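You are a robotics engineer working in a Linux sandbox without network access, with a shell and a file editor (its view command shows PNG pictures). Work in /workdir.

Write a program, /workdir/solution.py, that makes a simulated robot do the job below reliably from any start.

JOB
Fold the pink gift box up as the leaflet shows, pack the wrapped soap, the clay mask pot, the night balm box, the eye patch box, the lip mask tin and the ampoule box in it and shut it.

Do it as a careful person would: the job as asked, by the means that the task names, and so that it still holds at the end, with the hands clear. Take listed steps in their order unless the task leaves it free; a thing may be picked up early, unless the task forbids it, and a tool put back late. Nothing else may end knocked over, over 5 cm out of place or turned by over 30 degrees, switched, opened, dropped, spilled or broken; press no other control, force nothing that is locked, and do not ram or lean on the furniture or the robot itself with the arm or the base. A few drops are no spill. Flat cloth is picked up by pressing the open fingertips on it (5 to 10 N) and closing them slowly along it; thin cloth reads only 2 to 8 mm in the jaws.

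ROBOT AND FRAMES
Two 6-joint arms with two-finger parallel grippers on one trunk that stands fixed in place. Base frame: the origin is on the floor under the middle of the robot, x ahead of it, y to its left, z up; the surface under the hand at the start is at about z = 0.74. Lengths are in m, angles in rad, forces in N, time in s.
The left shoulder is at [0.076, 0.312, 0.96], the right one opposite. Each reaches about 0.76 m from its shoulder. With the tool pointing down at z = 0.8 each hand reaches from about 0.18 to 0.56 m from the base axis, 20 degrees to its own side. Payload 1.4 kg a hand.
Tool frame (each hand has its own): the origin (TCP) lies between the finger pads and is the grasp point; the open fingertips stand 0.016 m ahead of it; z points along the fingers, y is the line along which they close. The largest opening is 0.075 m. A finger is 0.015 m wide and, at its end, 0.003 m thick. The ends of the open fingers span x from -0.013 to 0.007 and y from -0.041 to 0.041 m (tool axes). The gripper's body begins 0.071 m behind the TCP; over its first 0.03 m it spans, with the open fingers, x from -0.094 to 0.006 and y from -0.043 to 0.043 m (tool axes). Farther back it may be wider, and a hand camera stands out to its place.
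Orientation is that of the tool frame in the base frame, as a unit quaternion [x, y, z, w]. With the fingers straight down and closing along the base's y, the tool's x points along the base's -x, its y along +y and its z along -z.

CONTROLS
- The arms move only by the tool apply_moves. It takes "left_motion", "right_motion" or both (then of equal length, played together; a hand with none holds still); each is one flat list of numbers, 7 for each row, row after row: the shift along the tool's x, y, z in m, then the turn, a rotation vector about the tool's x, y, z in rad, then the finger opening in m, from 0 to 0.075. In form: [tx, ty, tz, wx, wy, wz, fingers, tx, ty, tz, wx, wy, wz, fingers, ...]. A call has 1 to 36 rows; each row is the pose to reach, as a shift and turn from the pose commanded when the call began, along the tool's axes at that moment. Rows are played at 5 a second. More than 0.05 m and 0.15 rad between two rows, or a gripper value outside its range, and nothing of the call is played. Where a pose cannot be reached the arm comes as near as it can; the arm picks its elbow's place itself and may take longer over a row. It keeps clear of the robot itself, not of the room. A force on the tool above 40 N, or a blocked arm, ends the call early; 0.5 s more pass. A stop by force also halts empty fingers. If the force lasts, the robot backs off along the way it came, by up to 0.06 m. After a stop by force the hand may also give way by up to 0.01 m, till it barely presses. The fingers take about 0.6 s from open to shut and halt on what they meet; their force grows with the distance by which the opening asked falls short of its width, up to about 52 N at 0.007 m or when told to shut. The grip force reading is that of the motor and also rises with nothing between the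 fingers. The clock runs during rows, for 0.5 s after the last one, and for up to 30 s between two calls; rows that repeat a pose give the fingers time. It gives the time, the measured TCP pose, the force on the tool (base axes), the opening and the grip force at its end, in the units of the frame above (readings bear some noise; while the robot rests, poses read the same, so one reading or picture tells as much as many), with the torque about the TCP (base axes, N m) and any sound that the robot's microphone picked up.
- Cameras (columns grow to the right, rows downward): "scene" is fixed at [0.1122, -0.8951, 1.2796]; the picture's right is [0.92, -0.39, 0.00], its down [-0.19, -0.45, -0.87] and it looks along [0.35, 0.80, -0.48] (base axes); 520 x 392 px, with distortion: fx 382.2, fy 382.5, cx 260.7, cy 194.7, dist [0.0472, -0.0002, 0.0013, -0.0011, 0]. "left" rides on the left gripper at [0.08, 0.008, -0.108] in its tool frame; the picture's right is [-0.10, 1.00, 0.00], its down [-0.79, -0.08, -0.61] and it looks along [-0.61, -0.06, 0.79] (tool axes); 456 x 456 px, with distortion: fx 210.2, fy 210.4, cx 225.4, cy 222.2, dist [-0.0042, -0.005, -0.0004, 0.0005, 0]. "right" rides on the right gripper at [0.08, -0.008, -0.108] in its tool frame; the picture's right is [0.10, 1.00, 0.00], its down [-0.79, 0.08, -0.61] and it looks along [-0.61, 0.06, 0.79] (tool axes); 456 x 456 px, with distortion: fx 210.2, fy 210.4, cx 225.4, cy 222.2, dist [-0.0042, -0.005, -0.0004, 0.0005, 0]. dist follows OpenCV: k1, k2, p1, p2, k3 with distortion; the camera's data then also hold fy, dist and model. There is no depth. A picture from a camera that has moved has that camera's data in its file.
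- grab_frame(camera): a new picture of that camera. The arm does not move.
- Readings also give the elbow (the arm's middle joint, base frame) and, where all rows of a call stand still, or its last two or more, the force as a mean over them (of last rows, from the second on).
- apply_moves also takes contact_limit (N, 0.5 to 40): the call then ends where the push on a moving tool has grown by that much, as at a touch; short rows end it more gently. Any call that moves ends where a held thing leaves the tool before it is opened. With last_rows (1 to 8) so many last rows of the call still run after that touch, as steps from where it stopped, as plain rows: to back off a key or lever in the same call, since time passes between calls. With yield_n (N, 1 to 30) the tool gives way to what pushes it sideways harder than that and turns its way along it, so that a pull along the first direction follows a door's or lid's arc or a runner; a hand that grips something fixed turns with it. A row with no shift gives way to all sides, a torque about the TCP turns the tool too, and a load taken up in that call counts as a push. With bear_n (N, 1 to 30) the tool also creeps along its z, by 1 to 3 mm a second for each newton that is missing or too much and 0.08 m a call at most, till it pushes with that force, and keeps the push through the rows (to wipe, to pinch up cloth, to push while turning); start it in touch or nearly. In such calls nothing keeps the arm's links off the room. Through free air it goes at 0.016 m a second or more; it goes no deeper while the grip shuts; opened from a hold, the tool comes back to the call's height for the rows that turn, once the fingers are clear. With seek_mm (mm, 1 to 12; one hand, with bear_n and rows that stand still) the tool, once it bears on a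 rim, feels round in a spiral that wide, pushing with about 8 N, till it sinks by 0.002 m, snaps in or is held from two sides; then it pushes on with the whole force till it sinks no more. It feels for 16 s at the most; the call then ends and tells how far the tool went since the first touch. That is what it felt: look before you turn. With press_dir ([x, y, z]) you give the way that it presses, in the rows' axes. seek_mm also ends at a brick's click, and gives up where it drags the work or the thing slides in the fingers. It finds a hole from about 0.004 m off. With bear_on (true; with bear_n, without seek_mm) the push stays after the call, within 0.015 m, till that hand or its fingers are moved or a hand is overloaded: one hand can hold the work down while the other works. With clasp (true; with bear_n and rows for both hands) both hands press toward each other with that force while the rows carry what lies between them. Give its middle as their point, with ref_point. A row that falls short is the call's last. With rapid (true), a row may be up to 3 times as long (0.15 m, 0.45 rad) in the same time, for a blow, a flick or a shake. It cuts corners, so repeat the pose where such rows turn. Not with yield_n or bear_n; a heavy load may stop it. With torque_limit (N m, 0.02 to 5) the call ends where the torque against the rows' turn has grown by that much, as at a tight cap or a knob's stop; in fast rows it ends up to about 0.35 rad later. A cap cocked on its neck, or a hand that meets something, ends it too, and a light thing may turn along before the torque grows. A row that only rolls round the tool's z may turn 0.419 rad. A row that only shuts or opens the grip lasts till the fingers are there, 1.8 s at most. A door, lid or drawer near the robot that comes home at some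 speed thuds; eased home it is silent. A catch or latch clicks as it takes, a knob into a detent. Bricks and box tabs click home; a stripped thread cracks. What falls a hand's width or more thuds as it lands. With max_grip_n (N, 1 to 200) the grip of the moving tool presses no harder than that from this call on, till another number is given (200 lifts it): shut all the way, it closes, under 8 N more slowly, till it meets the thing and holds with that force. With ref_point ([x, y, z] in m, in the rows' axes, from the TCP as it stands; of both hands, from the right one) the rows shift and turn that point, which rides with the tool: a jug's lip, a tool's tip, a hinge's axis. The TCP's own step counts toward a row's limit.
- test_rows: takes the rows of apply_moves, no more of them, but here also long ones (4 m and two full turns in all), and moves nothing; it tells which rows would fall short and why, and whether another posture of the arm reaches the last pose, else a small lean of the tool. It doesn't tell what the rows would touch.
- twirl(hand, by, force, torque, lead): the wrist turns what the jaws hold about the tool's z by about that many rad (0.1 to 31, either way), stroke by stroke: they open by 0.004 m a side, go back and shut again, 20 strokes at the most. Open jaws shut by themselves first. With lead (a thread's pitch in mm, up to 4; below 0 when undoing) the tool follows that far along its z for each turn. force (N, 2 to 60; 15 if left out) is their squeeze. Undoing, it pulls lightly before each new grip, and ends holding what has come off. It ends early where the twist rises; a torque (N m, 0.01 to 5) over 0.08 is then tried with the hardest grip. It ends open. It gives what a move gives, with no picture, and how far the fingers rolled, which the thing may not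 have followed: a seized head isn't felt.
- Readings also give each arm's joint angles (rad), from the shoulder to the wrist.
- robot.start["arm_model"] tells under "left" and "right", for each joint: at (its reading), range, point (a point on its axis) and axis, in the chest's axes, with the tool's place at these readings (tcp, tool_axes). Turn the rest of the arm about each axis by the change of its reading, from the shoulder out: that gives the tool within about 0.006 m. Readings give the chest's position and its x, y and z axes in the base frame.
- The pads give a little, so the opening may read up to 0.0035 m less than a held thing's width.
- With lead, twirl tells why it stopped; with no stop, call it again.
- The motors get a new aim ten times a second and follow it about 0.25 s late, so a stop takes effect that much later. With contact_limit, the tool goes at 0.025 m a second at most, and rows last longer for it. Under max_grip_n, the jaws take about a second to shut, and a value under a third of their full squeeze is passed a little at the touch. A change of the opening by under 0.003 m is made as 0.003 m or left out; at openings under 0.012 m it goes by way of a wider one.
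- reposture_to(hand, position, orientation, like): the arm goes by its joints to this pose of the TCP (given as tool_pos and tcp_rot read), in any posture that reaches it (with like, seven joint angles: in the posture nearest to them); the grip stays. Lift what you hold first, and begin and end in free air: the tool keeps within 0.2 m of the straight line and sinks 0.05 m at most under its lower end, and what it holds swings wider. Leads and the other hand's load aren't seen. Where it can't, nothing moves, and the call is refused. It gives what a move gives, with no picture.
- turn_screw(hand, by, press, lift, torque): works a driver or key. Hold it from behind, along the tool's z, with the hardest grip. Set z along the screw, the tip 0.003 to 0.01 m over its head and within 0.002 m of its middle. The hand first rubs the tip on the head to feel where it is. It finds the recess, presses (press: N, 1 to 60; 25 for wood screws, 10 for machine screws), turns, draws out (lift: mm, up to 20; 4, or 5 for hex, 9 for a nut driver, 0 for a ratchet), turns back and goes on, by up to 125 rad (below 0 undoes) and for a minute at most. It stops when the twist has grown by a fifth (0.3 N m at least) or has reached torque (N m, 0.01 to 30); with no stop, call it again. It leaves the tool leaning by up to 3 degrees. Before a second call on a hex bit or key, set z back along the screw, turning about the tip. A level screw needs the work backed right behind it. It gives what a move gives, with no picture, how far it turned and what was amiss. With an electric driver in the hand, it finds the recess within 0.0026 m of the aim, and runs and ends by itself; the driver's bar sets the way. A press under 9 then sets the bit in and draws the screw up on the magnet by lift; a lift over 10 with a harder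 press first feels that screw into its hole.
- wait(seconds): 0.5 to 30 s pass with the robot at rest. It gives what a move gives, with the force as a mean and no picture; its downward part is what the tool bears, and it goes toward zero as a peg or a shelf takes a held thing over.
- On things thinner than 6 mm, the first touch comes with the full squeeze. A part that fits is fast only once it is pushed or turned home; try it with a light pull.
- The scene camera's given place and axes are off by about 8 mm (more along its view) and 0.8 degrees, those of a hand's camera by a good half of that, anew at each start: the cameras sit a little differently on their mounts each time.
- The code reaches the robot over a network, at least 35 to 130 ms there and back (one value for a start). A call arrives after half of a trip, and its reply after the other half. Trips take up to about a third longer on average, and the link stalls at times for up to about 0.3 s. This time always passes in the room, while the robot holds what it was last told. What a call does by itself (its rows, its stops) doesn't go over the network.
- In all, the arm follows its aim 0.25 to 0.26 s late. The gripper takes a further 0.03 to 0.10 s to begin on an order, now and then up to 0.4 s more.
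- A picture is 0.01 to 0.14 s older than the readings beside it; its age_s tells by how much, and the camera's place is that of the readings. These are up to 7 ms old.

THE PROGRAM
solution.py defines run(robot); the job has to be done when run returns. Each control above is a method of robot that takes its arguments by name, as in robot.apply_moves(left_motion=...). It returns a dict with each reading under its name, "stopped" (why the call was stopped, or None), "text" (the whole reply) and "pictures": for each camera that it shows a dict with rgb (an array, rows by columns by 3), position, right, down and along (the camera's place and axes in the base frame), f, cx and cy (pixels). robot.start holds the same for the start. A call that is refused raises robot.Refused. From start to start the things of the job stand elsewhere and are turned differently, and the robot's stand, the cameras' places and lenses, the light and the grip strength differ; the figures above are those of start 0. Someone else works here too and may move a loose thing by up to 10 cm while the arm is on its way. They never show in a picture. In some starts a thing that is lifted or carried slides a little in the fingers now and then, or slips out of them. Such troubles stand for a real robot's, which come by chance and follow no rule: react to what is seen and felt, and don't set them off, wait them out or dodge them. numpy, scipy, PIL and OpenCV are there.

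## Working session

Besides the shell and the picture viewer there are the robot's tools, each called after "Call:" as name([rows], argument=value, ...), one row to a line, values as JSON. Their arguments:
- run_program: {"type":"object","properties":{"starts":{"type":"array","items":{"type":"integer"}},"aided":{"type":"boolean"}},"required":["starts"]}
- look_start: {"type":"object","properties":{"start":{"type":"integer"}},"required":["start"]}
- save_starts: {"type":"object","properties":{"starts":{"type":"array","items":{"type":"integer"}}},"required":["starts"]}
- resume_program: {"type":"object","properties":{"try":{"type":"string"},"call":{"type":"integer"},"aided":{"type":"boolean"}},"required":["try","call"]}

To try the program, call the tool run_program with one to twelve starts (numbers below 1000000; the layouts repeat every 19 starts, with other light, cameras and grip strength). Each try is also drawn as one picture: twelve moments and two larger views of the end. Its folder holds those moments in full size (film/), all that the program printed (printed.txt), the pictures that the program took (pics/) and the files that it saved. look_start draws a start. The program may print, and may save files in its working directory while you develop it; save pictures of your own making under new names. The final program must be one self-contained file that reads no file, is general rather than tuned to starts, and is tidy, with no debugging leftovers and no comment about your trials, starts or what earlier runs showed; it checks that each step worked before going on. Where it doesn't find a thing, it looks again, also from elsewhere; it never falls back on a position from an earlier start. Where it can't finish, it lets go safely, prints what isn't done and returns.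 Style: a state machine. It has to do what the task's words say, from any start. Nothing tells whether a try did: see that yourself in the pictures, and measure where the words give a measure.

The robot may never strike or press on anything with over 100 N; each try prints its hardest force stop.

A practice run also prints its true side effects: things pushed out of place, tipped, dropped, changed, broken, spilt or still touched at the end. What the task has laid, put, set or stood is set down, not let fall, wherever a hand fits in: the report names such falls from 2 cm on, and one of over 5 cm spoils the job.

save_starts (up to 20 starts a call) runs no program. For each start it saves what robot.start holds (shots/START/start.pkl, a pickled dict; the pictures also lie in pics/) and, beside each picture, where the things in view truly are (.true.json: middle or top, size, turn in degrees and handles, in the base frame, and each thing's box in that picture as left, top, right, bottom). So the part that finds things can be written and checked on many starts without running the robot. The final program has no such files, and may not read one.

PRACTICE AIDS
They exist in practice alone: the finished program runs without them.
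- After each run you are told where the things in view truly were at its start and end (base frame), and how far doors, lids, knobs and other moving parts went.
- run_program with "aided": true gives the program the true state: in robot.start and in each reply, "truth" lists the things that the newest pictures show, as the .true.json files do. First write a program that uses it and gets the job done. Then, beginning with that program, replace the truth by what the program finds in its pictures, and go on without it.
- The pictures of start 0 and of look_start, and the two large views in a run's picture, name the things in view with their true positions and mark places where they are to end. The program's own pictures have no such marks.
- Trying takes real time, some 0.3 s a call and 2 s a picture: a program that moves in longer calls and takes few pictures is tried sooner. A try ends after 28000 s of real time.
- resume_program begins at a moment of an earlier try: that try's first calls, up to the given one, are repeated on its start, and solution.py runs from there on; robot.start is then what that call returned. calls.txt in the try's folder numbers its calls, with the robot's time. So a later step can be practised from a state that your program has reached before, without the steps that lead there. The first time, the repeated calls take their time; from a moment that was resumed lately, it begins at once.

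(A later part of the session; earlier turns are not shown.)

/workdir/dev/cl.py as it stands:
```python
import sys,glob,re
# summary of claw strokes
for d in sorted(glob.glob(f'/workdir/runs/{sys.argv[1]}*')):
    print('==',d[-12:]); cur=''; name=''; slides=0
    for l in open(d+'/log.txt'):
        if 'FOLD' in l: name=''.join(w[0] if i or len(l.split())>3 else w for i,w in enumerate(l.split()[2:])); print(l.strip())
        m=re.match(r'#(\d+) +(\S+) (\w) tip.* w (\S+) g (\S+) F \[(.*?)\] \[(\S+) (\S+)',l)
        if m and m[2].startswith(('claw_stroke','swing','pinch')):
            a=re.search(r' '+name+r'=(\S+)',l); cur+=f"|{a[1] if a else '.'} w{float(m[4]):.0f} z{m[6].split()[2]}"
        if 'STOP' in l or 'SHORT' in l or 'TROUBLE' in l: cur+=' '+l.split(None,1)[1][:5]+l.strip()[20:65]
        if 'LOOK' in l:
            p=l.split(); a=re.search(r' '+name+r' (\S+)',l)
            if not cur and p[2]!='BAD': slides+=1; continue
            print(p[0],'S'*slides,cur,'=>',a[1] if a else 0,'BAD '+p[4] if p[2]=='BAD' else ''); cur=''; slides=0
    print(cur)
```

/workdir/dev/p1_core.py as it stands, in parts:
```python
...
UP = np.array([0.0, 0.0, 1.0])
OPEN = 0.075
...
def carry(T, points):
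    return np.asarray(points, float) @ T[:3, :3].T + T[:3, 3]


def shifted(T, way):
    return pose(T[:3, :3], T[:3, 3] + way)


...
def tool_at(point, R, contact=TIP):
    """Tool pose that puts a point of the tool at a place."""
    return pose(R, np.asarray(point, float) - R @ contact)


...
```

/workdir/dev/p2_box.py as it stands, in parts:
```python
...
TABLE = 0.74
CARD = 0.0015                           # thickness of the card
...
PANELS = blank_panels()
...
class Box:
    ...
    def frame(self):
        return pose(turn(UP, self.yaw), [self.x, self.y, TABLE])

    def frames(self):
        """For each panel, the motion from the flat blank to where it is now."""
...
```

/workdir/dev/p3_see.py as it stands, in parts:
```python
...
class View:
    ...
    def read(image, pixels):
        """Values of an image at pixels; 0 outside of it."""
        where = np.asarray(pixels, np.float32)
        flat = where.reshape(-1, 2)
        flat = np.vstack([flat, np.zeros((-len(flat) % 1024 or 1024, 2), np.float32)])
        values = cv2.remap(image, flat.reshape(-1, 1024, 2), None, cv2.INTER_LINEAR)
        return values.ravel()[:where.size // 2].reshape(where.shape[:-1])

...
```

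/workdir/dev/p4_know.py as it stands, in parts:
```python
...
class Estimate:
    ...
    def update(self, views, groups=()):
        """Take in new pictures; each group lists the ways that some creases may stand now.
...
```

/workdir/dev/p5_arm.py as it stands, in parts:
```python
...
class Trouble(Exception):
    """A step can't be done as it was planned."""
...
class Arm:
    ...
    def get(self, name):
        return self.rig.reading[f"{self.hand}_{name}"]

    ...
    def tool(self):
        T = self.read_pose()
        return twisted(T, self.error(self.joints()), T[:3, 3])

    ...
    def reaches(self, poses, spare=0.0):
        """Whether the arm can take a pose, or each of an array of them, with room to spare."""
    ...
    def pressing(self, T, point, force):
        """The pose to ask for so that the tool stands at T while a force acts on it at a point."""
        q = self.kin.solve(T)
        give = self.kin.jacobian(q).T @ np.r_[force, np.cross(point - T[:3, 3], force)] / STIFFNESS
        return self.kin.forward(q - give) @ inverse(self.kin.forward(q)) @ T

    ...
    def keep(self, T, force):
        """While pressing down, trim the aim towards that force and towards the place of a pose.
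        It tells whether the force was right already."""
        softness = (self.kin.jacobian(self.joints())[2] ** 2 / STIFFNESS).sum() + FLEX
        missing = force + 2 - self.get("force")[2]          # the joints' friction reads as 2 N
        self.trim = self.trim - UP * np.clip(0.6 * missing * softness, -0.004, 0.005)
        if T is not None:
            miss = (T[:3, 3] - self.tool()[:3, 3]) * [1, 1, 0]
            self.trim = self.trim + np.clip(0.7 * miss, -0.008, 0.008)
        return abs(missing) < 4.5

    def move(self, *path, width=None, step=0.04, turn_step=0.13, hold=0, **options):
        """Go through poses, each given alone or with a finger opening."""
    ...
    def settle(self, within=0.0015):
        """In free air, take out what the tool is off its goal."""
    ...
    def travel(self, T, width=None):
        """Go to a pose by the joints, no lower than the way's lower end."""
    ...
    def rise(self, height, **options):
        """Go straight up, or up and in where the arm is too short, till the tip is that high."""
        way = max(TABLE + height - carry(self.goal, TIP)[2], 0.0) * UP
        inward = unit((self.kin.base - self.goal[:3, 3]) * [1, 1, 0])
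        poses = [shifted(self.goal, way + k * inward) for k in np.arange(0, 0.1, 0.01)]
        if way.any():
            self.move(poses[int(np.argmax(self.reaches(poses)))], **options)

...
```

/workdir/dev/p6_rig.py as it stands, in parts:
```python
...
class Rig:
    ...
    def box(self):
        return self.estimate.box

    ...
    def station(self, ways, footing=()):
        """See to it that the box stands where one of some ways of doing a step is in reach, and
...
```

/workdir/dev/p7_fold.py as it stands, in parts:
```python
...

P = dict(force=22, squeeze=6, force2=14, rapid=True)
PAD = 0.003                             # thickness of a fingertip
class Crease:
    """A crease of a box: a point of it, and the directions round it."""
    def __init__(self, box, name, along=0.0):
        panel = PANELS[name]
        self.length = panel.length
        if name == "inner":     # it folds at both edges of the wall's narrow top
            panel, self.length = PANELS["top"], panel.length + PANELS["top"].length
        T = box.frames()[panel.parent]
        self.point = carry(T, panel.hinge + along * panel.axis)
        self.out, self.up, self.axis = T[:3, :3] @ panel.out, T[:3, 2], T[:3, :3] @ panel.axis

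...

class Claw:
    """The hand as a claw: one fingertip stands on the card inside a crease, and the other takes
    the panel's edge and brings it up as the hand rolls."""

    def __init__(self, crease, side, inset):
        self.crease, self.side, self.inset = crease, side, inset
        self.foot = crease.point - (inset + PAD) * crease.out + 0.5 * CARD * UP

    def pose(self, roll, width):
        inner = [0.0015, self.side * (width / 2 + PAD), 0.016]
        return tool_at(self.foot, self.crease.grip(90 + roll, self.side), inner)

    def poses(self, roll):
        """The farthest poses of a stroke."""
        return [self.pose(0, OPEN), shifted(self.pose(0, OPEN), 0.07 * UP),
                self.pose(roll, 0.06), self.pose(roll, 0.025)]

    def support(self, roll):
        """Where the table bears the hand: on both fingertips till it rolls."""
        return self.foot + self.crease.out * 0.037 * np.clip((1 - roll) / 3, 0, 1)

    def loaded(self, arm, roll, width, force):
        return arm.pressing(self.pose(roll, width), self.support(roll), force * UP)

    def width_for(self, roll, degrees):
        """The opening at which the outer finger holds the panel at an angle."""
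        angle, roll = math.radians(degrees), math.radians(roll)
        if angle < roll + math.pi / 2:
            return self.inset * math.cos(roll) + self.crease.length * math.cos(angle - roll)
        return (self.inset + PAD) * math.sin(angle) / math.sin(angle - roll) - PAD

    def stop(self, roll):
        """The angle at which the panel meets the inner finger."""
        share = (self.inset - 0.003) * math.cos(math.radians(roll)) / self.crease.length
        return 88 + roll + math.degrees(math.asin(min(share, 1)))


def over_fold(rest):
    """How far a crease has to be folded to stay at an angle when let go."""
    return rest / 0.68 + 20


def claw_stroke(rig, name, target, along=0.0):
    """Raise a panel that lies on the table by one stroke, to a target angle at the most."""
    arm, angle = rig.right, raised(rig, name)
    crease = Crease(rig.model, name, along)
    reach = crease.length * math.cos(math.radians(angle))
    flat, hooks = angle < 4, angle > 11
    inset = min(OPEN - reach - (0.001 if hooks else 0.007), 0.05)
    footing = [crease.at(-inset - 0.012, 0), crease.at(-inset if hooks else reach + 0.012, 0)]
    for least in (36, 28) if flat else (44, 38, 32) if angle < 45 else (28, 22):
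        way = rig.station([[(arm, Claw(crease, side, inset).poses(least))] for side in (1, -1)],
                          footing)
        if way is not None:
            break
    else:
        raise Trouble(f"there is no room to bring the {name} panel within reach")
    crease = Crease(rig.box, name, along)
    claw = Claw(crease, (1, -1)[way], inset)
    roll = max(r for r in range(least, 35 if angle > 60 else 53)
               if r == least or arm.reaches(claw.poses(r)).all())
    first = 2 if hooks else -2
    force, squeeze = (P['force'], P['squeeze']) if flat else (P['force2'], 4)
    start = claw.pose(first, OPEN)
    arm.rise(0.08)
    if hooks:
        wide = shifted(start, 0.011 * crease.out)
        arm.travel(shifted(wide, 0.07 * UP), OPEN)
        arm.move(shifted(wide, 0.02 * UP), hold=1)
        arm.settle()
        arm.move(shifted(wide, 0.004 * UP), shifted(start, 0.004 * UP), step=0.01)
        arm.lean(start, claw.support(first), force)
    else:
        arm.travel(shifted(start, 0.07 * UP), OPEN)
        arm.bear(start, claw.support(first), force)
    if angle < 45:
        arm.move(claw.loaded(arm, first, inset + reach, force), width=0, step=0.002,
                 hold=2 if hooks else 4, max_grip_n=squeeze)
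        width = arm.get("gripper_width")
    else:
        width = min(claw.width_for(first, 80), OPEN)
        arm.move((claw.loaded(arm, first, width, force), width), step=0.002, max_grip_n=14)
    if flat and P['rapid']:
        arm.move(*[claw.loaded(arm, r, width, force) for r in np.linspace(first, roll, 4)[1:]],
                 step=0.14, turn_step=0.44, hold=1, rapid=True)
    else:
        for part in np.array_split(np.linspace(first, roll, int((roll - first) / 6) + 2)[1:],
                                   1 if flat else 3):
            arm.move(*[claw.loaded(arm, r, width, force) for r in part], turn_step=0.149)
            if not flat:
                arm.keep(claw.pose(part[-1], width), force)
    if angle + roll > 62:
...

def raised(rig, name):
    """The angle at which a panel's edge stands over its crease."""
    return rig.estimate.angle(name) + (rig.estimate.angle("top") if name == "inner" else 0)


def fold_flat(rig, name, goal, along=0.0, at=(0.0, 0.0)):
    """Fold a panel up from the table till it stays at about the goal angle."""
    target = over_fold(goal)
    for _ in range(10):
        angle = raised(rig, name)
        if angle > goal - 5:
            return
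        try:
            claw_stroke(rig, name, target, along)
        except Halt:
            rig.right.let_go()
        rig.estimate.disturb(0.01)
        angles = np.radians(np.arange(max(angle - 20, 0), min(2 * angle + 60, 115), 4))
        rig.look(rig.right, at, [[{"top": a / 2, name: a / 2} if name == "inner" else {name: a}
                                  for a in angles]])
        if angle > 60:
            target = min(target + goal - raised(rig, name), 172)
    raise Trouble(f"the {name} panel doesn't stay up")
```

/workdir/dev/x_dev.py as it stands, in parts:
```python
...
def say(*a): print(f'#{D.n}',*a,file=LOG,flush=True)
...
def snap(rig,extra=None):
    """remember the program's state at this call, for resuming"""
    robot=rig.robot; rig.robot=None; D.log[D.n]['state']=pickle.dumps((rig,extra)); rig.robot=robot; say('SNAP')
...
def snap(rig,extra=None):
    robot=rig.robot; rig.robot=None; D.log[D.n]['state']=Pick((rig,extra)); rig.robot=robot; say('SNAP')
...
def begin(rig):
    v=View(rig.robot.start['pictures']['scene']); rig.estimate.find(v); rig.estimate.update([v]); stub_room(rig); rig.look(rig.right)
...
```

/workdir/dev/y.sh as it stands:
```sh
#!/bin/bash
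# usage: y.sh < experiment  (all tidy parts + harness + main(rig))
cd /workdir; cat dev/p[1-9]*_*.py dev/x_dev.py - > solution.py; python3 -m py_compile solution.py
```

Call:
run_program(starts=[0,14,5], aided=true)

```text
start 0: the program ran to its end; ended at 1393 s after 874 calls; force stops 15, the hardest at 60 N; side effects: none; picture: runs/029_start0/film.png
truly, at the start (base frame, m): pink gift box middle [0.423, -0.202, 0.741], turned -176.0 degrees; wrapped soap middle [0.517, 0.177, 0.755], turned -103.0 degrees; pink gift box inside top [0.423, -0.203, 0.742], turned -176.0 degrees; clay mask pot middle [0.505, 0.088, 0.755], turned -86.0 degrees; night balm box middle [0.585, 0.077, 0.755], turned -104.0 degrees; eye patch box middle [0.438, 0.188, 0.754], turned -94.0 degrees; lip mask tin middle [0.426, 0.099, 0.753], turned -107.0 degrees; ampoule box middle [0.597, 0.166, 0.753], turned -95.0 degrees; pink gift box right front ear middle [0.294, -0.11, 0.741], turned to -0.0 degrees (shut 90.0, open 0.0); pink gift box inner wall middle [0.411, -0.045, 0.741], turned to -0.0 degrees (shut 90.0, open 0.0); pink gift box wall top middle [0.414, -0.073, 0.741], turned to -0.0 degrees (shut 90.0, open 0.0); pink gift box front wall middle [0.416, -0.101, 0.741], turned to -0.0 degrees (shut 90.0, open 0.0); pink gift box right side middle [0.301, -0.211, 0.741], turned to 0.0 degrees (shut 90.0, open 0.0); pink gift box right back ear middle [0.309, -0.31, 0.741], turned to 0.0 degrees (shut 90.0, open 0.0); pink gift box left front ear middle [0.537, -0.092, 0.741], turned to -0.0 degrees (shut 90.0, open 0.0); pink gift box back wall middle [0.43, -0.302, 0.741], turned to -0.0 degrees (shut 90.0, open 0.0)
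truly, at the end (base frame, m): pink gift box middle [0.448, -0.229, 0.741], turned 168.0 degrees; wrapped soap middle [0.517, 0.177, 0.755], turned -103.0 degrees; pink gift box inside top [0.447, -0.23, 0.742], turned 168.0 degrees; clay mask pot middle [0.505, 0.088, 0.755], turned -86.0 degrees; night balm box middle [0.585, 0.077, 0.755], turned -104.0 degrees; eye patch box middle [0.438, 0.188, 0.754], turned -94.0 degrees; lip mask tin middle [0.426, 0.099, 0.753], turned -107.0 degrees; ampoule box middle [0.597, 0.166, 0.753], turned -95.0 degrees; pink gift box inner wall middle [0.476, -0.096, 0.767], turned to 74.0 degrees (shut 90.0, open 0.0); pink gift box wall top middle [0.474, -0.102, 0.741], turned to 5.4 degrees (shut 90.0, open 0.0); pink gift box front wall middle [0.469, -0.13, 0.741], turned to -0.0 degrees (shut 90.0, open 0.0); pink gift box right front ear middle [0.37, -0.109, 0.766], turned to -0.8 degrees (shut 90.0, open 0.0); pink gift box left front ear middle [0.588, -0.155, 0.741], turned to 0.2 degrees (shut 90.0, open 0.0); pink gift box right side middle [0.35, -0.208, 0.767], turned to 80.4 degrees (shut 90.0, open 0.0); pink gift box left side middle [0.567, -0.254, 0.741], turned to 0.0 degrees (shut 90.0, open 0.0); goods tray middle [0.511, 0.132, 0.747], turned -98.0 degrees
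truly, parts that move: pink gift box right front ear turns from 90 (shut) to 0 (open) degrees: -0 at the start, -6.9 to 0.8 on the way, -0.8 at the end; pink gift box inner wall turns from 90 (shut) to 0 (open) degrees: -0 at the start, -0 to 132.7 on the way, 74 at the end; pink gift box wall top turns from 90 (shut) to 0 (open) degrees: -0 at the start, -0 to 16.6 on the way, 5.4 at the end; pink gift box front wall turns from 90 (shut) to 0 (open) degrees: -0 at the start, -1 to 0.7 on the way, -0 at the end; pink gift box right side turns from 90 (shut) to 0 (open) degrees: 0 at the start, 0 to 144 on the way, 80.4 at the end; pink gift box right back ear turns from 90 (shut) to 0 (open) degrees: 0 at the start, -7.2 to 0 on the way, -0.9 at the end; pink gift box left front ear turns from 90 (shut) to 0 (open) degrees: -0 at the start, -0 to 1.3 on the way, 0.2 at the end; pink gift box back wall turns from 90 (shut) to 0 (open) degrees: -0 at the start, -0.2 to 0.1 on the way, -0 at the end

start 14: the program ran to its end; ended at 1405 s after 895 calls; force stops 20, the hardest at 61 N; side effects: none; picture: runs/029_start14/film.png
truly, at the start (base frame, m): pink gift box middle [0.397, -0.091, 0.741], turned -179.0 degrees; wrapped soap middle [0.524, 0.278, 0.755], turned -104.0 degrees; pink gift box inside top [0.397, -0.092, 0.742], turned -179.0 degrees; clay mask pot middle [0.51, 0.189, 0.755], turned -87.0 degrees; night balm box middle [0.589, 0.177, 0.755], turned -105.0 degrees; eye patch box middle [0.445, 0.29, 0.754], turned -95.0 degrees; lip mask tin middle [0.431, 0.201, 0.753], turned -108.0 degrees; ampoule box middle [0.603, 0.266, 0.753], turned -96.0 degrees; pink gift box right front ear middle [0.273, 0.008, 0.741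], turned to -0.0 degrees (shut 90.0, open 0.0); pink gift box right side middle [0.275, -0.094, 0.741], turned to 0.0 degrees (shut 90.0, open 0.0); pink gift box front wall middle [0.395, 0.01, 0.741], turned to -0.0 degrees (shut 90.0, open 0.0); pink gift box wall top middle [0.394, 0.038, 0.741], turned to -0.0 degrees (shut 90.0, open 0.0); pink gift box inner wall middle [0.393, 0.066, 0.741], turned to -0.0 degrees (shut 90.0, open 0.0); pink gift box right back ear middle [0.277, -0.193, 0.741], turned to 0.0 degrees (shut 90.0, open 0.0); pink gift box back wall middle [0.399, -0.191, 0.741], turned to -0.0 degrees (shut 90.0, open 0.0); pink gift box left front ear middle [0.516, 0.014, 0.741], turned to -0.0 degrees (shut 90.0, open 0.0)
truly, at the end (base frame, m): pink gift box middle [0.385, -0.234, 0.741], turned 149.0 degrees; wrapped soap middle [0.524, 0.278, 0.755], turned -104.0 degrees; pink gift box inside top [0.384, -0.235, 0.742], turned 149.0 degrees; clay mask pot middle [0.51, 0.189, 0.755], turned -87.0 degrees; night balm box middle [0.589, 0.177, 0.755], turned -105.0 degrees; eye patch box middle [0.445, 0.29, 0.754], turned -95.0 degrees; lip mask tin middle [0.431, 0.201, 0.753], turned -108.0 degrees; ampoule box middle [0.603, 0.266, 0.753], turned -96.0 degrees; pink gift box inner wall middle [0.453, -0.118, 0.767], turned to 81.8 degrees (shut 90.0, open 0.0); pink gift box front wall middle [0.436, -0.147, 0.741], turned to -0.0 degrees (shut 90.0, open 0.0); pink gift box wall top middle [0.451, -0.122, 0.741], turned to 1.4 degrees (shut 90.0, open 0.0); pink gift box right front ear middle [0.349, -0.094, 0.766], turned to -1.7 degrees (shut 90.0, open 0.0); pink gift box left front ear middle [0.541, -0.208, 0.741], turned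 to 0.1 degrees (shut 90.0, open 0.0); pink gift box right side middle [0.298, -0.182, 0.767], turned to 79.3 degrees (shut 90.0, open 0.0); pink gift box left side middle [0.49, -0.296, 0.741], turned to 0.0 degrees (shut 90.0, open 0.0); pink gift box back wall middle [0.334, -0.32, 0.741], turned to -0.0 degrees (shut 90.0, open 0.0)
truly, parts that move: pink gift box right front ear turns from 90 (shut) to 0 (open) degrees: -0 at the start, -10.8 to 0.1 on the way, -1.7 at the end; pink gift box right side turns from 90 (shut) to 0 (open) degrees: 0 at the start, 0 to 142.5 on the way, 79.3 at the end; pink gift box front wall turns from 90 (shut) to 0 (open) degrees: -0 at the start, -1.3 to 0.1 on the way, -0 at the end; pink gift box wall top turns from 90 (shut) to 0 (open) degrees: -0 at the start, -3.5 to 8.4 on the way, 1.4 at the end; pink gift box inner wall turns from 90 (shut) to 0 (open) degrees: -0 at the start, -0.2 to 144.3 on the way, 81.8 at the end; pink gift box right back ear turns from 90 (shut) to 0 (open) degrees: 0 at the start, -11 to 0.2 on the way, -1.7 at the end; pink gift box back wall turns from 90 (shut) to 0 (open) degrees: -0 at the start, -0.2 to 0.2 on the way, -0 at the end; pink gift box left front ear turns from 90 (shut) to 0 (open) degrees: -0 at the start, -0 to 0.8 on the way, 0.1 at the end

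start 5: the program ran to its end; ended at 300 s after 218 calls; force stops 1, the hardest at 45 N; side effects: gift box right side is still touched; picture: runs/029_start5/film.png
truly, at the start (base frame, m): pink gift box middle [0.446, -0.199, 0.741], turned 176.0 degrees; wrapped soap middle [0.505, 0.244, 0.755], turned -86.0 degrees; pink gift box inside top [0.446, -0.2, 0.742], turned 176.0 degrees; clay mask pot middle [0.52, 0.155, 0.755], turned -69.0 degrees; night balm box middle [0.599, 0.169, 0.755], turned -87.0 degrees; eye patch box middle [0.426, 0.231, 0.754], turned -77.0 degrees; lip mask tin middle [0.441, 0.142, 0.753], turned -90.0 degrees; ampoule box middle [0.584, 0.257, 0.753], turned -78.0 degrees; pink gift box right front ear middle [0.332, -0.089, 0.741], turned to -0.0 degrees (shut 90.0, open 0.0); pink gift box right side middle [0.324, -0.19, 0.741], turned to 0.0 degrees (shut 90.0, open 0.0); goods tray middle [0.512, 0.2, 0.747], turned -81.0 degrees; pink gift box inner wall middle [0.458, -0.042, 0.741], turned to -0.0 degrees (shut 90.0, open 0.0); pink gift box wall top middle [0.456, -0.07, 0.741], turned to -0.0 degrees (shut 90.0, open 0.0); pink gift box front wall middle [0.453, -0.099, 0.741], turned to -0.0 degrees (shut 90.0, open 0.0); pink gift box right back ear middle [0.317, -0.29, 0.741], turned to 0.0 degrees (shut 90.0, open 0.0); pink gift box back wall middle [0.438, -0.299, 0.741], turned to -0.0 degrees (shut 90.0, open 0.0)
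truly, at the end (base frame, m): pink gift box middle [0.413, -0.246, 0.741], turned 175.0 degrees; wrapped soap middle [0.505, 0.244, 0.755], turned -86.0 degrees; pink gift box inside top [0.413, -0.248, 0.742], turned 175.0 degrees; clay mask pot middle [0.52, 0.155, 0.755], turned -69.0 degrees; night balm box middle [0.599, 0.169, 0.755], turned -87.0 degrees; eye patch box middle [0.426, 0.231, 0.754], turned -77.0 degrees; lip mask tin middle [0.441, 0.142, 0.753], turned -90.0 degrees; ampoule box middle [0.584, 0.257, 0.753], turned -78.0 degrees; pink gift box right side middle [0.292, -0.236, 0.748], turned to 15.0 degrees (shut 90.0, open 0.0); pink gift box right back ear middle [0.284, -0.335, 0.748], turned to -0.0 degrees (shut 90.0, open 0.0); pink gift box right front ear middle [0.302, -0.135, 0.748], turned to 0.0 degrees (shut 90.0, open 0.0); pink gift box back wall middle [0.404, -0.347, 0.741], turned to 0.0 degrees (shut 90.0, open 0.0); pink gift box front wall middle [0.422, -0.146, 0.741], turned to 0.0 degrees (shut 90.0, open 0.0); pink gift box wall top middle [0.424, -0.118, 0.741], turned to -0.0 degrees (shut 90.0, open 0.0); pink gift box inner wall middle [0.427, -0.09, 0.741], turned to -0.0 degrees (shut 90.0, open 0.0); pink gift box right lid wing middle [0.283, -0.437, 0.741], turned to 0.0 degrees (shut 90.0, open 0.0)
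truly, parts that move: pink gift box right front ear turns from 90 (shut) to 0 (open) degrees: -0 at the start, -0 to -0 on the way, 0 at the end; pink gift box right side turns from 90 (shut) to 0 (open) degrees: 0 at the start, 0 to 52.9 on the way, 15 at the end; pink gift box inner wall turns from 90 (shut) to 0 (open) degrees: -0 at the start, -0 to -0 on the way, -0 at the end; pink gift box wall top turns from 90 (shut) to 0 (open) degrees: -0 at the start, -0 to -0 on the way, -0 at the end; pink gift box front wall turns from 90 (shut) to 0 (open) degrees: -0 at the start, -0 to 0.1 on the way, 0 at the end; pink gift box right back ear turns from 90 (shut) to 0 (open) degrees: 0 at the start, 0 to 0 on the way, -0 at the end; pink gift box back wall turns from 90 (shut) to 0 (open) degrees: -0 at the start, -0 to -0 on the way, 0 at the end; pink gift box left side turns from 90 (shut) to 0 (open) degrees: 0 at the start, 0 to 0.1 on the way, 0.1 at the end
```

```bash
cd /workdir; python3 dev/cl.py 029_start0 | cut -c1-170 | head -64;  python3 dev/cl.py 029_start5 | cut -c1-170 | head -20
```

```text
== s/029_start0
#3 FOLD near
#14 SS |. w67 z25|7 w42 z9|7 w75 z-2 => 7/7 
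#27  |7 w68 z22|8 w52 z8|8 w31 z5|8 w14 z7|8 w75 z-1 => 8/8 
#39  |8 w63 z21|29 w59 z14|15 w38 z5|15 w17 z8|11 w75 z-1 => 11/11 
#65 S |11 w75 z2|11 w75 z1|12 w73 z19|16 w52 z6|16 w4 z3|16 w0 z7|16 w75 z-1 => 15/16 
#79  |16 w75 z2|16 w75 z2|16 w73 z17|16 w49 z6|16 w29 z5|16 w9 z4|16 w75 z-2 => 15/16 
#94  |16 w75 z2|16 w75 z2|15 w73 z15|15 w56 z6|15 w36 z6|15 w15 z7|15 w75 z-1 => 15/15 
#108  |15 w75 z2|15 w75 z2|17 w50 z20|34 w47 z10|51 w42 z12|64 w38 z14|28 w75 z-2 => 25/28 
#135 S |28 w75 z4|28 w75 z1|28 w72 z18|52 w65 z9|55 w46 z5|66 w46 z11|74 w44 z8 STOP  row 20 (right hand): the force on the tool p => 38/39 
#165 S |39 w75 z2|39 w75 z1|55 w61 z13|91 w42 z10|122 w24 z8|135 w2 z7|144 w3 z12|82 w75 z-3 => 86/82 
#165 FOLD far
#178  |. w68 z24|. w61 z-2 STOP  row 4 (right hand): the force on the tool pa => 0 
#191  |. w64 z25|. w52 z0 STOP  row 4 (right hand): the force on the tool pa => 0 
#205  |. w64 z24|. w52 z-2 STOP  row 4 (right hand): the force on the tool pa => 0 
#218  |. w62 z27|. w49 z6 STOP  row 4 (right hand): the force on the tool pa => 0 
#242 S |. w65 z24|. w49 z1 STOP  row 4 (right hand): the force on the tool pa => 0 
#255  |. w66 z24|. w53 z2 STOP  row 4 (right hand): the force on the tool pa => 0 
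#277 S |. w63 z24|. w55 z9 STOP  row 4 (right hand): the force on the tool pa => 0 
#289  |. w61 z23|. w0 z10|. w75 z0 => 0 
#299 FOLD near wing
#312  |. w66 z22|. w60 z14 STOP  row 4 (right hand): the force on the tool pa SHORT (row 1: joint 4 at its end (1 is at the shou TROUBht hand was stopped: out of reach|. 
#324  |. w69 z22|5 w52 z12|5 w75 z-3 => 9/5 
#338  |9 w63 z16|20 w57 z7|12 w35 z5|12 w17 z8|12 w75 z-1 => 15/12 
#364 S |12 w75 z2|12 w75 z1|15 w73 z17|34 w64 z9|15 w48 z7|15 w28 z8|15 w75 z-1 => 18/15 
#391 S |15 w75 z1|15 w75 z1|16 w64 z17|15 w46 z4|15 w22 z5|15 w0 z6|15 w0 z20|15 w75 z-2 => 18/15 
#417 S |15 w75 z2|15 w75 z2|15 w68 z18|16 w50 z3|16 w27 z4|16 w10 z6|16 w9 z22|16 w75 z0 => 19/16 
#435  |16 w75 z2|16 w75 z1|17 w50 z18|27 w40 z8|43 w40 z10|55 w40 z12|58 w38 z8 STOP  row 12 (right hand): the force on the tool p STOP  row 1 (right hand): the force on 
#464 S |29 w75 z2|29 w75 z2|29 w73 z18|38 w58 z6|42 w41 z6|53 w41 z8|60 w38 z29|26 w75 z-2 => 25/26 
#492 S |26 w75 z2|26 w75 z2|27 w71 z14|43 w46 z4|52 w40 z7|63 w40 z9|64 w38 z2 STOP  row 2 (right hand): the held thing left the  => 33/34 
#517 S |34 w75 z2|34 w75 z1|35 w72 z17|61 w63 z7|58 w42 z6|68 w37 z11|78 w31 z26|33 w75 z-1 => 32/33 
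#517 FOLD far wing
#529   TROUBr wing panel doesn't stay up|. w68 z24|. w58 z2 STOP  row 4 (right hand): the force on the tool pa => 3/0 
#542  |. w65 z22|. w53 z5 STOP  row 4 (right hand): the force on the tool pa => 0 
#555  |1 w70 z25|4 w61 z2 STOP  row 4 (right hand): the force on the tool pa => 6/4 
#569  |. w54 z16|3 w29 z10|3 w0 z5|3 w0 z8|3 w75 z1 => 4/3 
#619 SSS |4 w67 z18|32 w60 z18|16 w40 z7|16 w0 z6|16 w75 z5 STOP  row 12 (right hand): the force on the tool p => 20/16 
#655 SS |16 w75 z2|16 w75 z0|16 w70 z16|41 w62 z15|23 w41 z6|23 w18 z7|23 w13 z19|23 w75 z0 => 31/23 
#671  |23 w75 z2|23 w75 z0|24 w71 z16|49 w64 z14|64 w54 z12|61 w41 z10|67 w40 z23|29 w75 z0 => 35/29 
#687  |29 w75 z2|29 w75 z0|30 w73 z16|52 w58 z10|60 w43 z8|76 w36 z10|84 w34 z22|44 w75 z1 => 38/44 
#702  |44 w75 z3|44 w75 z0|88 w40 z16|160 w20 z18|156 w7 z4 STOP  row 3 (right hand): the held thing left the  => 90/88 
#702 FOLD flap
#714  |. w69 z23|. w44 z17|. w75 z-2 => 0 
#726  |. w72 z23|. w45 z18|. w75 z-2 => 0 
#738  |. w73 z23|. w48 z18|. w75 z-1 => 0 
#750  |. w73 z24|. w48 z18|. w75 z-3 => 0 
#762  |. w73 z23|. w48 z17|. w75 z-3 => 0 
#774  |. w72 z24|. w48 z17|. w75 z-2 => 0 
#786  |. w72 z24|. w36 z16|. w75 z-2 => 0 
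#798  |. w72 z24|. w14 z11|. w75 z-2 => 0 
#810  |. w70 z24|. w45 z17|. w75 z-2 => 0 
#822  |. w69 z24|. w40 z16|. w75 z-2 => 0 
#822 FOLD inner
#833   TROUBp panel doesn't stay up => 0 
#845  |. w70 z24|13 w45 z31|13 w75 z0 => 9/13 
#861  |13 w75 z2|13 w75 z-2|13 w73 z17|28 w66 z15|43 w59 z14|66 w52 z14|71 w44 z23|32 w75 z1 => 20/32 
|32 w75 z1|32 w75 z-2|41 w67 z15|74 w47 z14|94 w35 z14|133 w14 z11|133 w13 z23|74 w75 z0 SHORT (row 2: joint 4 at its end (1 is at the shou TROUBht hand was stopped: out 
== s/029_start5
#3 FOLD near
#14 SS |. w64 z21|7 w30 z3|7 w75 z-1 => 6/7 
#37 S |7 w63 z15|8 w43 z6|8 w3 z1|8 w0 z9|8 w75 z-1 => 6/8 
#50  |8 w66 z21|9 w48 z7|9 w28 z6|9 w10 z6|9 w75 z-2 => 6/9 
#63  |9 w65 z22|10 w47 z6|10 w27 z6|10 w1 z6|10 w74 z0 => 7/10 
#76  |10 w66 z18|31 w61 z13|18 w43 z5|17 w26 z8|13 w75 z-1 => 10/13 
#99 S |14 w65 z21|34 w61 z13|35 w48 z7|52 w46 z10|20 w74 z-1 => 16/20 
#123 S |20 w74 z1|20 w74 z2|20 w72 z14|23 w47 z4|40 w47 z8|51 w47 z10|21 w75 z-1 => 17/21 
#150 S |21 w75 z2|21 w75 z3|21 w73 z20|30 w61 z13|38 w47 z7|49 w47 z10|18 w74 z-1 => 15/18 
#178 FOLD far
#186 FOLD near wing
#194 FOLD far wing
#202 FOLD flap
#210 FOLD inner
|18 w74 z2|18 w74 z1|18 w72 z15|26 w53 z7|41 w48 z8|53 w48 z10|26 w46 z-2 STOP  row 19 (right hand): the force on the tool p SHORT (row 2: joint 4 at its end (1 is at the
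```

```bash
cd /workdir
python3 - <<'E'
s=open('dev/p7_fold.py').read()
i=s.index('class Claw'); j=s.index('    def width_for')
s=s[:i]+'''class Claw:
    """The hand as a claw: one fingertip stands on the card inside a crease, and the other takes
    the panel's edge and brings it up as the hand rolls."""

    def __init__(self, crease, side, inset):
        self.crease, self.side, self.inset = crease, side, inset
        self.foot = crease.point - (inset + PAD) * crease.out + 0.5 * CARD * UP

    def toe(self, width):
        """The corner of the inner finger that the hand rolls on, tool frame."""
        return np.array([0.0015, self.side * (width / 2 + PAD), 0.016])

    def pose(self, roll, width):
        return tool_at(self.foot, self.crease.grip(90 + roll, self.side), self.toe(width))

    def poses(self, roll):
        """The farthest poses of a stroke."""
        return [self.pose(0, OPEN), shifted(self.pose(0, OPEN), 0.07 * UP),
                self.pose(roll, 0.06), self.pose(roll, 0.025)]

    def hook(self, arm, flat):
        """Draw the outer finger in till it pushes the panel's edge."""
        T = self.pose(-5 if flat else 0, OPEN)
        heel = carry(T, self.toe(OPEN) * [1, -1, 1])
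        T = shifted(T, (TABLE + (0 if flat else 0.005) - heel[2]) * UP)
        out = self.crease.out
        arm.rise(0.08)
        arm.travel(shifted(T, 0.012 * out + 0.07 * UP), OPEN)
        arm.move(shifted(T, 0.012 * out + 0.012 * UP), hold=1)
        arm.settle()
        if flat:
            arm.move(shifted(T, 0.012 * out - 0.002 * UP), step=0.005)
            for _ in range(6):
                now = arm.tool()[:3, 3] - T[:3, 3]
                if now @ out < -0.004 or not arm.keep(None, P['touch']) and _ == 0:
                    pass
                if now @ out < -0.004:
                    break
                here = shifted(T, now[2] * UP + (now @ out - 0.008) * out)
                arm.move(arm.pressing(here, carry(here, self.toe(OPEN) * [1, -1, 1]),
                                      P['touch'] * (UP + 0.5 * out)), step=0.01)
        else:
            arm.move(shifted(T, 0.012 * out), shifted(T, -0.005 * out), step=0.01)
        arm.trim = np.zeros(3)
        now = carry(arm.tool(), self.toe(OPEN))
        self.foot = np.r_[now[:2], self.foot[2] - 0.003]
        arm.move(self.pose(-2 if flat else 1, OPEN), step=0.004)

    def step(self, arm, roll, force, width=None, opening=None, **options):
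        """Roll on about the inner fingertip, wherever it has got to, and keep it pressed."""
        now = arm.get("gripper_width")
        self.foot = carry(arm.tool(), self.toe(now))
        support = self.foot + self.crease.out * 0.037 * np.clip((1 - roll) / 3, 0, 1)
        T = self.pose(roll, now if opening is None else opening)
        arm.move(arm.pressing(T, support, force * UP), width=width, **options)
        arm.keep(None, force)

'''+s[j:]
i=s.index('def claw_stroke'); j=s.index('def raised')
s=s[:i]+'''def claw_stroke(rig, name, target, along=0.0):
    """Raise a panel that lies on the table by one stroke, to a target angle at the most."""
    arm, angle = rig.right, raised(rig, name)
    crease = Crease(rig.model, name, along)
    reach = crease.length * math.cos(math.radians(angle))
    flat = angle < 12
    inset = OPEN - reach if angle < 55 else min(OPEN - reach - 0.008, 0.05)
    footing = [crease.at(-inset - 0.012, 0), crease.at(reach + 0.022 if flat else -inset, 0)]
    for least in (44, 38, 32) if angle < 45 else (28, 22):
        way = rig.station([[(arm, Claw(crease, side, inset).poses(least))] for side in (1, -1)],
                          footing)
        if way is not None:
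            break
    else:
        raise Trouble(f"there is no room to bring the {name} panel within reach")
    claw = Claw(Crease(rig.box, name, along), (1, -1)[way], inset)
    last = max(r for r in range(least, 35 if angle > 60 else 51)
               if r == least or arm.reaches(claw.poses(r)).all())
    force, roll = P['force'], -2 if flat else 1
    claw.hook(arm, flat)
    claw.step(arm, roll, force)
    shut = claw.width_for(last, min(target, claw.stop(last)))
    claw.step(arm, roll, force, shut, hold=2, max_grip_n=P['squeeze'])
    while roll < last:
        roll = min(roll + (P['step'] if roll < 20 else 8), last)
        claw.step(arm, roll, force)
        if angle < 20 and roll < 35 and arm.get("gripper_width") < inset + 0.4 * reach:
            break
    else:
        for grip in (P['squeeze'], 14):
            if arm.get("gripper_width") < claw.width_for(roll, roll + 40):
                claw.step(arm, roll, force, hold=2, max_grip_n=grip)
                claw.step(arm, roll, force, hold=2)
    arm.width = arm.get("gripper_width")
    claw.step(arm, roll, 8, OPEN, OPEN, step=0.012, max_grip_n=200)
    arm.trim = np.zeros(3)
    claw.foot = carry(arm.tool(), claw.toe(OPEN))
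    arm.move(shifted(claw.pose(roll, OPEN), 0.012 * UP), shifted(claw.pose(0, OPEN), 0.08 * UP),
             step=0.02)


'''+s[j:]
s=s.replace("P = dict(force=22, squeeze=6, force2=14, rapid=True)","P = dict(force=19, squeeze=6, touch=6, step=5)")
s=s.replace('''                if now @ out < -0.004 or not arm.keep(None, P['touch']) and _ == 0:
                    pass
''','')
s=s.replace('''        self.length = panel.length
        if name == "inner":     # it folds at both edges of the wall's narrow top
            panel, self.length = PANELS["top"], panel.length + PANELS["top"].length
        T = box.frames()[panel.parent]
        self.point = carry(T, panel.hinge + along * panel.axis)
''','''        T = box.frames()[panel.parent]
        self.point, self.length = carry(T, panel.hinge + along * panel.axis), panel.length
''')
s=s.replace('''[[{"top": a / 2, name: a / 2} if name == "inner" else {name: a}
                                  for a in angles]]''','[[{name: a} for a in angles]]')
s=s.replace("for _ in range(10):\n        angle = raised","for _ in range(P.get('tries',10)):\n        angle = raised")
open('dev/p7_fold.py','w').write(s)
s=open('dev/p5_arm.py').read()
s=s.replace("np.clip(0.6 * missing * softness, -0.004, 0.005)","np.clip(0.4 * missing * softness, -0.003, 0.003)")
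open('dev/p5_arm.py','w').write(s)
s=open('dev/cl.py').read()
s=s.replace("m[2].startswith(('claw_stroke','swing','pinch'))","m[2].startswith(('claw_stroke','swing','pinch','step'))").replace('''f"|{a[1] if a else '.'} w{float(m[4]):.0f} z{m[6].split()[2]}"''','''f" {a[1] if a else '.'}/{float(m[4]):.0f}/{m[6].split()[2]}"''')
open('dev/cl.py','w').write(s)
E
dev/y.sh <<'E'
def main(rig):
    begin(rig)
    P.update(tries=3)
    for n,goal,along,at in (('far',88,0,(0,0)),('near',88,0,(0,0)),('flap',92,0,(0,-.22))):
        say('FOLD',n)
        if along is None: along=-0.015*PANELS[n].axis[1]
        try: fold_flat(rig,n,goal,along,at)
        except Trouble as e: say('TROUBLE',e)
        snap(rig,n)
E
```

```text
(no output)
```

Call:
run_program(starts=[0,14], aided=true)

```text
start 0: the program ran to its end; ended at 246 s after 194 calls; force stops 0; side effects: none; picture: runs/030_start0/film.png
truly, at the start (base frame, m): pink gift box middle [0.423, -0.202, 0.741], turned -176.0 degrees; wrapped soap middle [0.517, 0.177, 0.755], turned -103.0 degrees; pink gift box inside top [0.423, -0.203, 0.742], turned -176.0 degrees; clay mask pot middle [0.505, 0.088, 0.755], turned -86.0 degrees; night balm box middle [0.585, 0.077, 0.755], turned -104.0 degrees; eye patch box middle [0.438, 0.188, 0.754], turned -94.0 degrees; lip mask tin middle [0.426, 0.099, 0.753], turned -107.0 degrees; ampoule box middle [0.597, 0.166, 0.753], turned -95.0 degrees; pink gift box right front ear middle [0.294, -0.11, 0.741], turned to -0.0 degrees (shut 90.0, open 0.0); pink gift box inner wall middle [0.411, -0.045, 0.741], turned to -0.0 degrees (shut 90.0, open 0.0); pink gift box wall top middle [0.414, -0.073, 0.741], turned to -0.0 degrees (shut 90.0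, open 0.0); pink gift box front wall middle [0.416, -0.101, 0.741], turned to -0.0 degrees (shut 90.0, open 0.0); pink gift box right side middle [0.301, -0.211, 0.741], turned to 0.0 degrees (shut 90.0, open 0.0); pink gift box right back ear middle [0.309, -0.31, 0.741], turned to 0.0 degrees (shut 90.0, open 0.0); pink gift box left front ear middle [0.537, -0.092, 0.741], turned to -0.0 degrees (shut 90.0, open 0.0); pink gift box back wall middle [0.43, -0.302, 0.741], turned to -0.0 degrees (shut 90.0, open 0.0)
truly, at the end (base frame, m): pink gift box middle [0.405, -0.249, 0.741], turned 179.0 degrees; wrapped soap middle [0.517, 0.177, 0.755], turned -103.0 degrees; pink gift box inside top [0.405, -0.25, 0.742], turned 179.0 degrees; clay mask pot middle [0.505, 0.088, 0.755], turned -86.0 degrees; night balm box middle [0.585, 0.077, 0.755], turned -104.0 degrees; eye patch box middle [0.438, 0.188, 0.754], turned -94.0 degrees; lip mask tin middle [0.426, 0.099, 0.753], turned -107.0 degrees; ampoule box middle [0.597, 0.166, 0.753], turned -95.0 degrees; pink gift box lid middle [0.401, -0.447, 0.741], turned to 0.0 degrees (shut 90.0, open 0.0); pink gift box lid flap middle [0.398, -0.54, 0.741], turned to 0.1 degrees (shut 90.0, open 0.0); pink gift box left lid wing middle [0.513, -0.453, 0.741], turned to 0.1 degrees (shut 90.0, open 0.0); pink gift box back wall middle [0.403, -0.35, 0.741], turned to -0.1 degrees (shut 90.0, open 0.0); pink gift box right lid wing middle [0.288, -0.448, 0.741], turned to 0.1 degrees (shut 90.0, open 0.0); pink gift box left back ear middle [0.525, -0.352, 0.741], turned to 0.1 degrees (shut 90.0, open 0.0); pink gift box right back ear middle [0.281, -0.346, 0.742], turned to 0.1 degrees (shut 90.0, open 0.0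); pink gift box left side middle [0.528, -0.252, 0.741], turned to 0.1 degrees (shut 90.0, open 0.0)
truly, parts that move: pink gift box right front ear turns from 90 (shut) to 0 (open) degrees: -0 at the start, -0 to -0 on the way, 0 at the end; pink gift box inner wall turns from 90 (shut) to 0 (open) degrees: -0 at the start, -0 to -0 on the way, -0 at the end; pink gift box wall top turns from 90 (shut) to 0 (open) degrees: -0 at the start, -0 to -0 on the way, -0 at the end; pink gift box front wall turns from 90 (shut) to 0 (open) degrees: -0 at the start, -0 to -0 on the way, 0 at the end; pink gift box right side turns from 90 (shut) to 0 (open) degrees: 0 at the start, 0 to 17.1 on the way, 1.2 at the end; pink gift box right back ear turns from 90 (shut) to 0 (open) degrees: 0 at the start, 0 to 0.1 on the way, 0.1 at the end; pink gift box left front ear turns from 90 (shut) to 0 (open) degrees: -0 at the start, -0 to -0 on the way, 0 at the end; pink gift box back wall turns from 90 (shut) to 0 (open) degrees: -0 at the start, -0.1 to -0 on the way, -0.1 at the end

start 14: the program ran to its end; ended at 318 s after 248 calls; force stops 5, the hardest at 43 N; side effects: none; picture: runs/030_start14/film.png
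truly, at the start (base frame, m): pink gift box middle [0.397, -0.091, 0.741], turned -179.0 degrees; wrapped soap middle [0.524, 0.278, 0.755], turned -104.0 degrees; pink gift box inside top [0.397, -0.092, 0.742], turned -179.0 degrees; clay mask pot middle [0.51, 0.189, 0.755], turned -87.0 degrees; night balm box middle [0.589, 0.177, 0.755], turned -105.0 degrees; eye patch box middle [0.445, 0.29, 0.754], turned -95.0 degrees; lip mask tin middle [0.431, 0.201, 0.753], turned -108.0 degrees; ampoule box middle [0.603, 0.266, 0.753], turned -96.0 degrees; pink gift box right front ear middle [0.273, 0.008, 0.741], turned to -0.0 degrees (shut 90.0, open 0.0); pink gift box right side middle [0.275, -0.094, 0.741], turned to 0.0 degrees (shut 90.0, open 0.0); pink gift box front wall middle [0.395, 0.01, 0.741], turned to -0.0 degrees (shut 90.0, open 0.0); pink gift box wall top middle [0.394, 0.038, 0.741], turned to -0.0 degrees (shut 90.0, open 0.0); pink gift box inner wall middle [0.393, 0.066, 0.741], turned to -0.0 degrees (shut 90.0, open 0.0); pink gift box right back ear middle [0.277, -0.193, 0.741], turned to 0.0 degrees (shut 90.0, open 0.0); pink gift box back wall middle [0.399, -0.191, 0.741], turned to -0.0 degrees (shut 90.0, open 0.0); pink gift box left front ear middle [0.516, 0.014, 0.741], turned to -0.0 degrees (shut 90.0, open 0.0)
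truly, at the end (base frame, m): pink gift box middle [0.415, -0.199, 0.741], turned 169.0 degrees; wrapped soap middle [0.524, 0.278, 0.755], turned -104.0 degrees; pink gift box inside top [0.415, -0.2, 0.742], turned 169.0 degrees; clay mask pot middle [0.51, 0.189, 0.755], turned -87.0 degrees; night balm box middle [0.589, 0.177, 0.755], turned -105.0 degrees; eye patch box middle [0.445, 0.29, 0.754], turned -95.0 degrees; lip mask tin middle [0.431, 0.201, 0.753], turned -108.0 degrees; ampoule box middle [0.603, 0.266, 0.753], turned -96.0 degrees; pink gift box lid flap middle [0.362, -0.483, 0.748], turned to 19.7 degrees (shut 90.0, open 0.0); pink gift box lid middle [0.379, -0.393, 0.741], turned to 0.0 degrees (shut 90.0, open 0.0); pink gift box left lid wing middle [0.489, -0.418, 0.741], turned to 0.1 degrees (shut 90.0, open 0.0); pink gift box right lid wing middle [0.267, -0.376, 0.741], turned to 0.1 degrees (shut 90.0, open 0.0); pink gift box back wall middle [0.397, -0.298, 0.741], turned to -0.0 degrees (shut 90.0, open 0.0); pink gift box left back ear middle [0.516, -0.32, 0.746], turned to 0.4 degrees (shut 90.0, open 0.0); pink gift box right back ear middle [0.28, -0.275, 0.753], turned to 0.0 degrees (shut 90.0, open 0.0); pink gift box left side middle [0.535, -0.221, 0.746], turned to 11.2 degrees (shut 90.0, open 0.0)
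truly, parts that move: pink gift box right front ear turns from 90 (shut) to 0 (open) degrees: -0 at the start, -0 to -0 on the way, 0 at the end; pink gift box right side turns from 90 (shut) to 0 (open) degrees: 0 at the start, 0 to 55.8 on the way, 28.4 at the end; pink gift box front wall turns from 90 (shut) to 0 (open) degrees: -0 at the start, -0 to 0.3 on the way, 0 at the end; pink gift box wall top turns from 90 (shut) to 0 (open) degrees: -0 at the start, -0 to -0 on the way, -0 at the end; pink gift box inner wall turns from 90 (shut) to 0 (open) degrees: -0 at the start, -0 to -0 on the way, -0 at the end; pink gift box right back ear turns from 90 (shut) to 0 (open) degrees: 0 at the start, 0 to 0.1 on the way, 0 at the end; pink gift box back wall turns from 90 (shut) to 0 (open) degrees: -0 at the start, -0.1 to 0.1 on the way, -0 at the end; pink gift box left front ear turns from 90 (shut) to 0 (open) degrees: -0 at the start, -0 to 0.9 on the way, 0.6 at the end
```

```bash
cd /workdir; python3 dev/cl.py 030 | cut -c1-220 | head -64
```

```text
== s/030_start0
#3 FOLD far
#25 SS  ./75/21 ./66/23 ./50/25 ./14/22 ./75/9 ./75/-1 => 0 
#46   ./75/21 ./67/23 ./48/25 ./35/22 ./75/7 ./75/0 => 0 
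#55   SHORT(row 1: the arm can't take that pose from thi => 0 
#55 FOLD near
#65   TROUBpanel doesn't stay up => 0 
#86   ./75/30 ./63/32 ./43/20 ./75/4 ./75/-2 => 0 
#107   ./75/29 ./61/34 ./50/24 ./35/14 ./74/9 ./75/-2 => 0 
#128   ./74/29 ./64/32 4/64/24 11/63/22 17/63/16 1/49/12 1/12/14 1/74/18 1/75/-1 => 0 
#128 FOLD flap
#150   TROUBr panel doesn't stay up ./75/26 ./69/27 ./55/24 ./14/21 ./75/9 ./75/-3 => 0 
#172   ./75/25 ./70/26 ./52/26 ./40/24 ./75/9 ./75/-2 => 0 
#194   ./75/27 ./73/25 ./59/25 ./40/21 ./75/12 ./75/-2 => 0 
 TROUBp panel doesn't stay up
== /030_start14
#3 FOLD far
#18 SS  STOP ow 3 (right hand): the force on the tool pass STOP row 4 (right hand): the force on the tool pas SHORT(row 2: the arm can't take that pose from thi STOP row 3 (right hand): the force on the tool pas SHORT(ro
#41   ./75/30 ./69/32 7/68/32 14/68/30 3/42/27 3/74/9 3/75/1 => 3/3 
#64   3/74/30 3/73/31 10/72/31 17/70/30 23/69/30 29/66/22 11/60/17 11/41/18 11/75/12 11/75/0 => 12/11 
#64 FOLD near
#77   TROUBpanel doesn't stay up => 0 
#103 S  STOP row 5 (right hand): the force on the tool pas => 0 
#129   ./75/26 ./59/25 3/57/21 9/57/22 15/57/19 20/56/22 25/53/20 10/39/16 10/75/12 10/75/0 => 10/10 
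#160   10/75/27 10/54/26 13/52/16 19/52/22 24/49/21 28/49/23 34/49/24 42/49/21 50/48/20 55/48/21 56/48/22 56/48/21 56/48/21 56/48/22 28/74/10 28/75/0 => 29/28 
#160 FOLD flap
#174   TROUBr panel doesn't stay up => 0 
#198   ./74/22 ./63/24 4/63/22 12/60/24 18/60/20 2/44/19 2/75/9 2/75/-2 => 0 
#230   2/75/20 2/61/24 7/60/24 14/60/21 21/59/22 28/56/22 33/55/22 40/48/19 19/36/19 19/19/23 19/11/22 19/11/24 19/11/21 19/11/20 19/11/21 19/74/6 19/75/0 => 14/19 
#248   19/75/20 19/72/24 26/71/23 35/65/23 41/58/20 42/48/20 20/75/9 20/75/-2 => 15/20 
 TROUBp panel doesn't stay up
```

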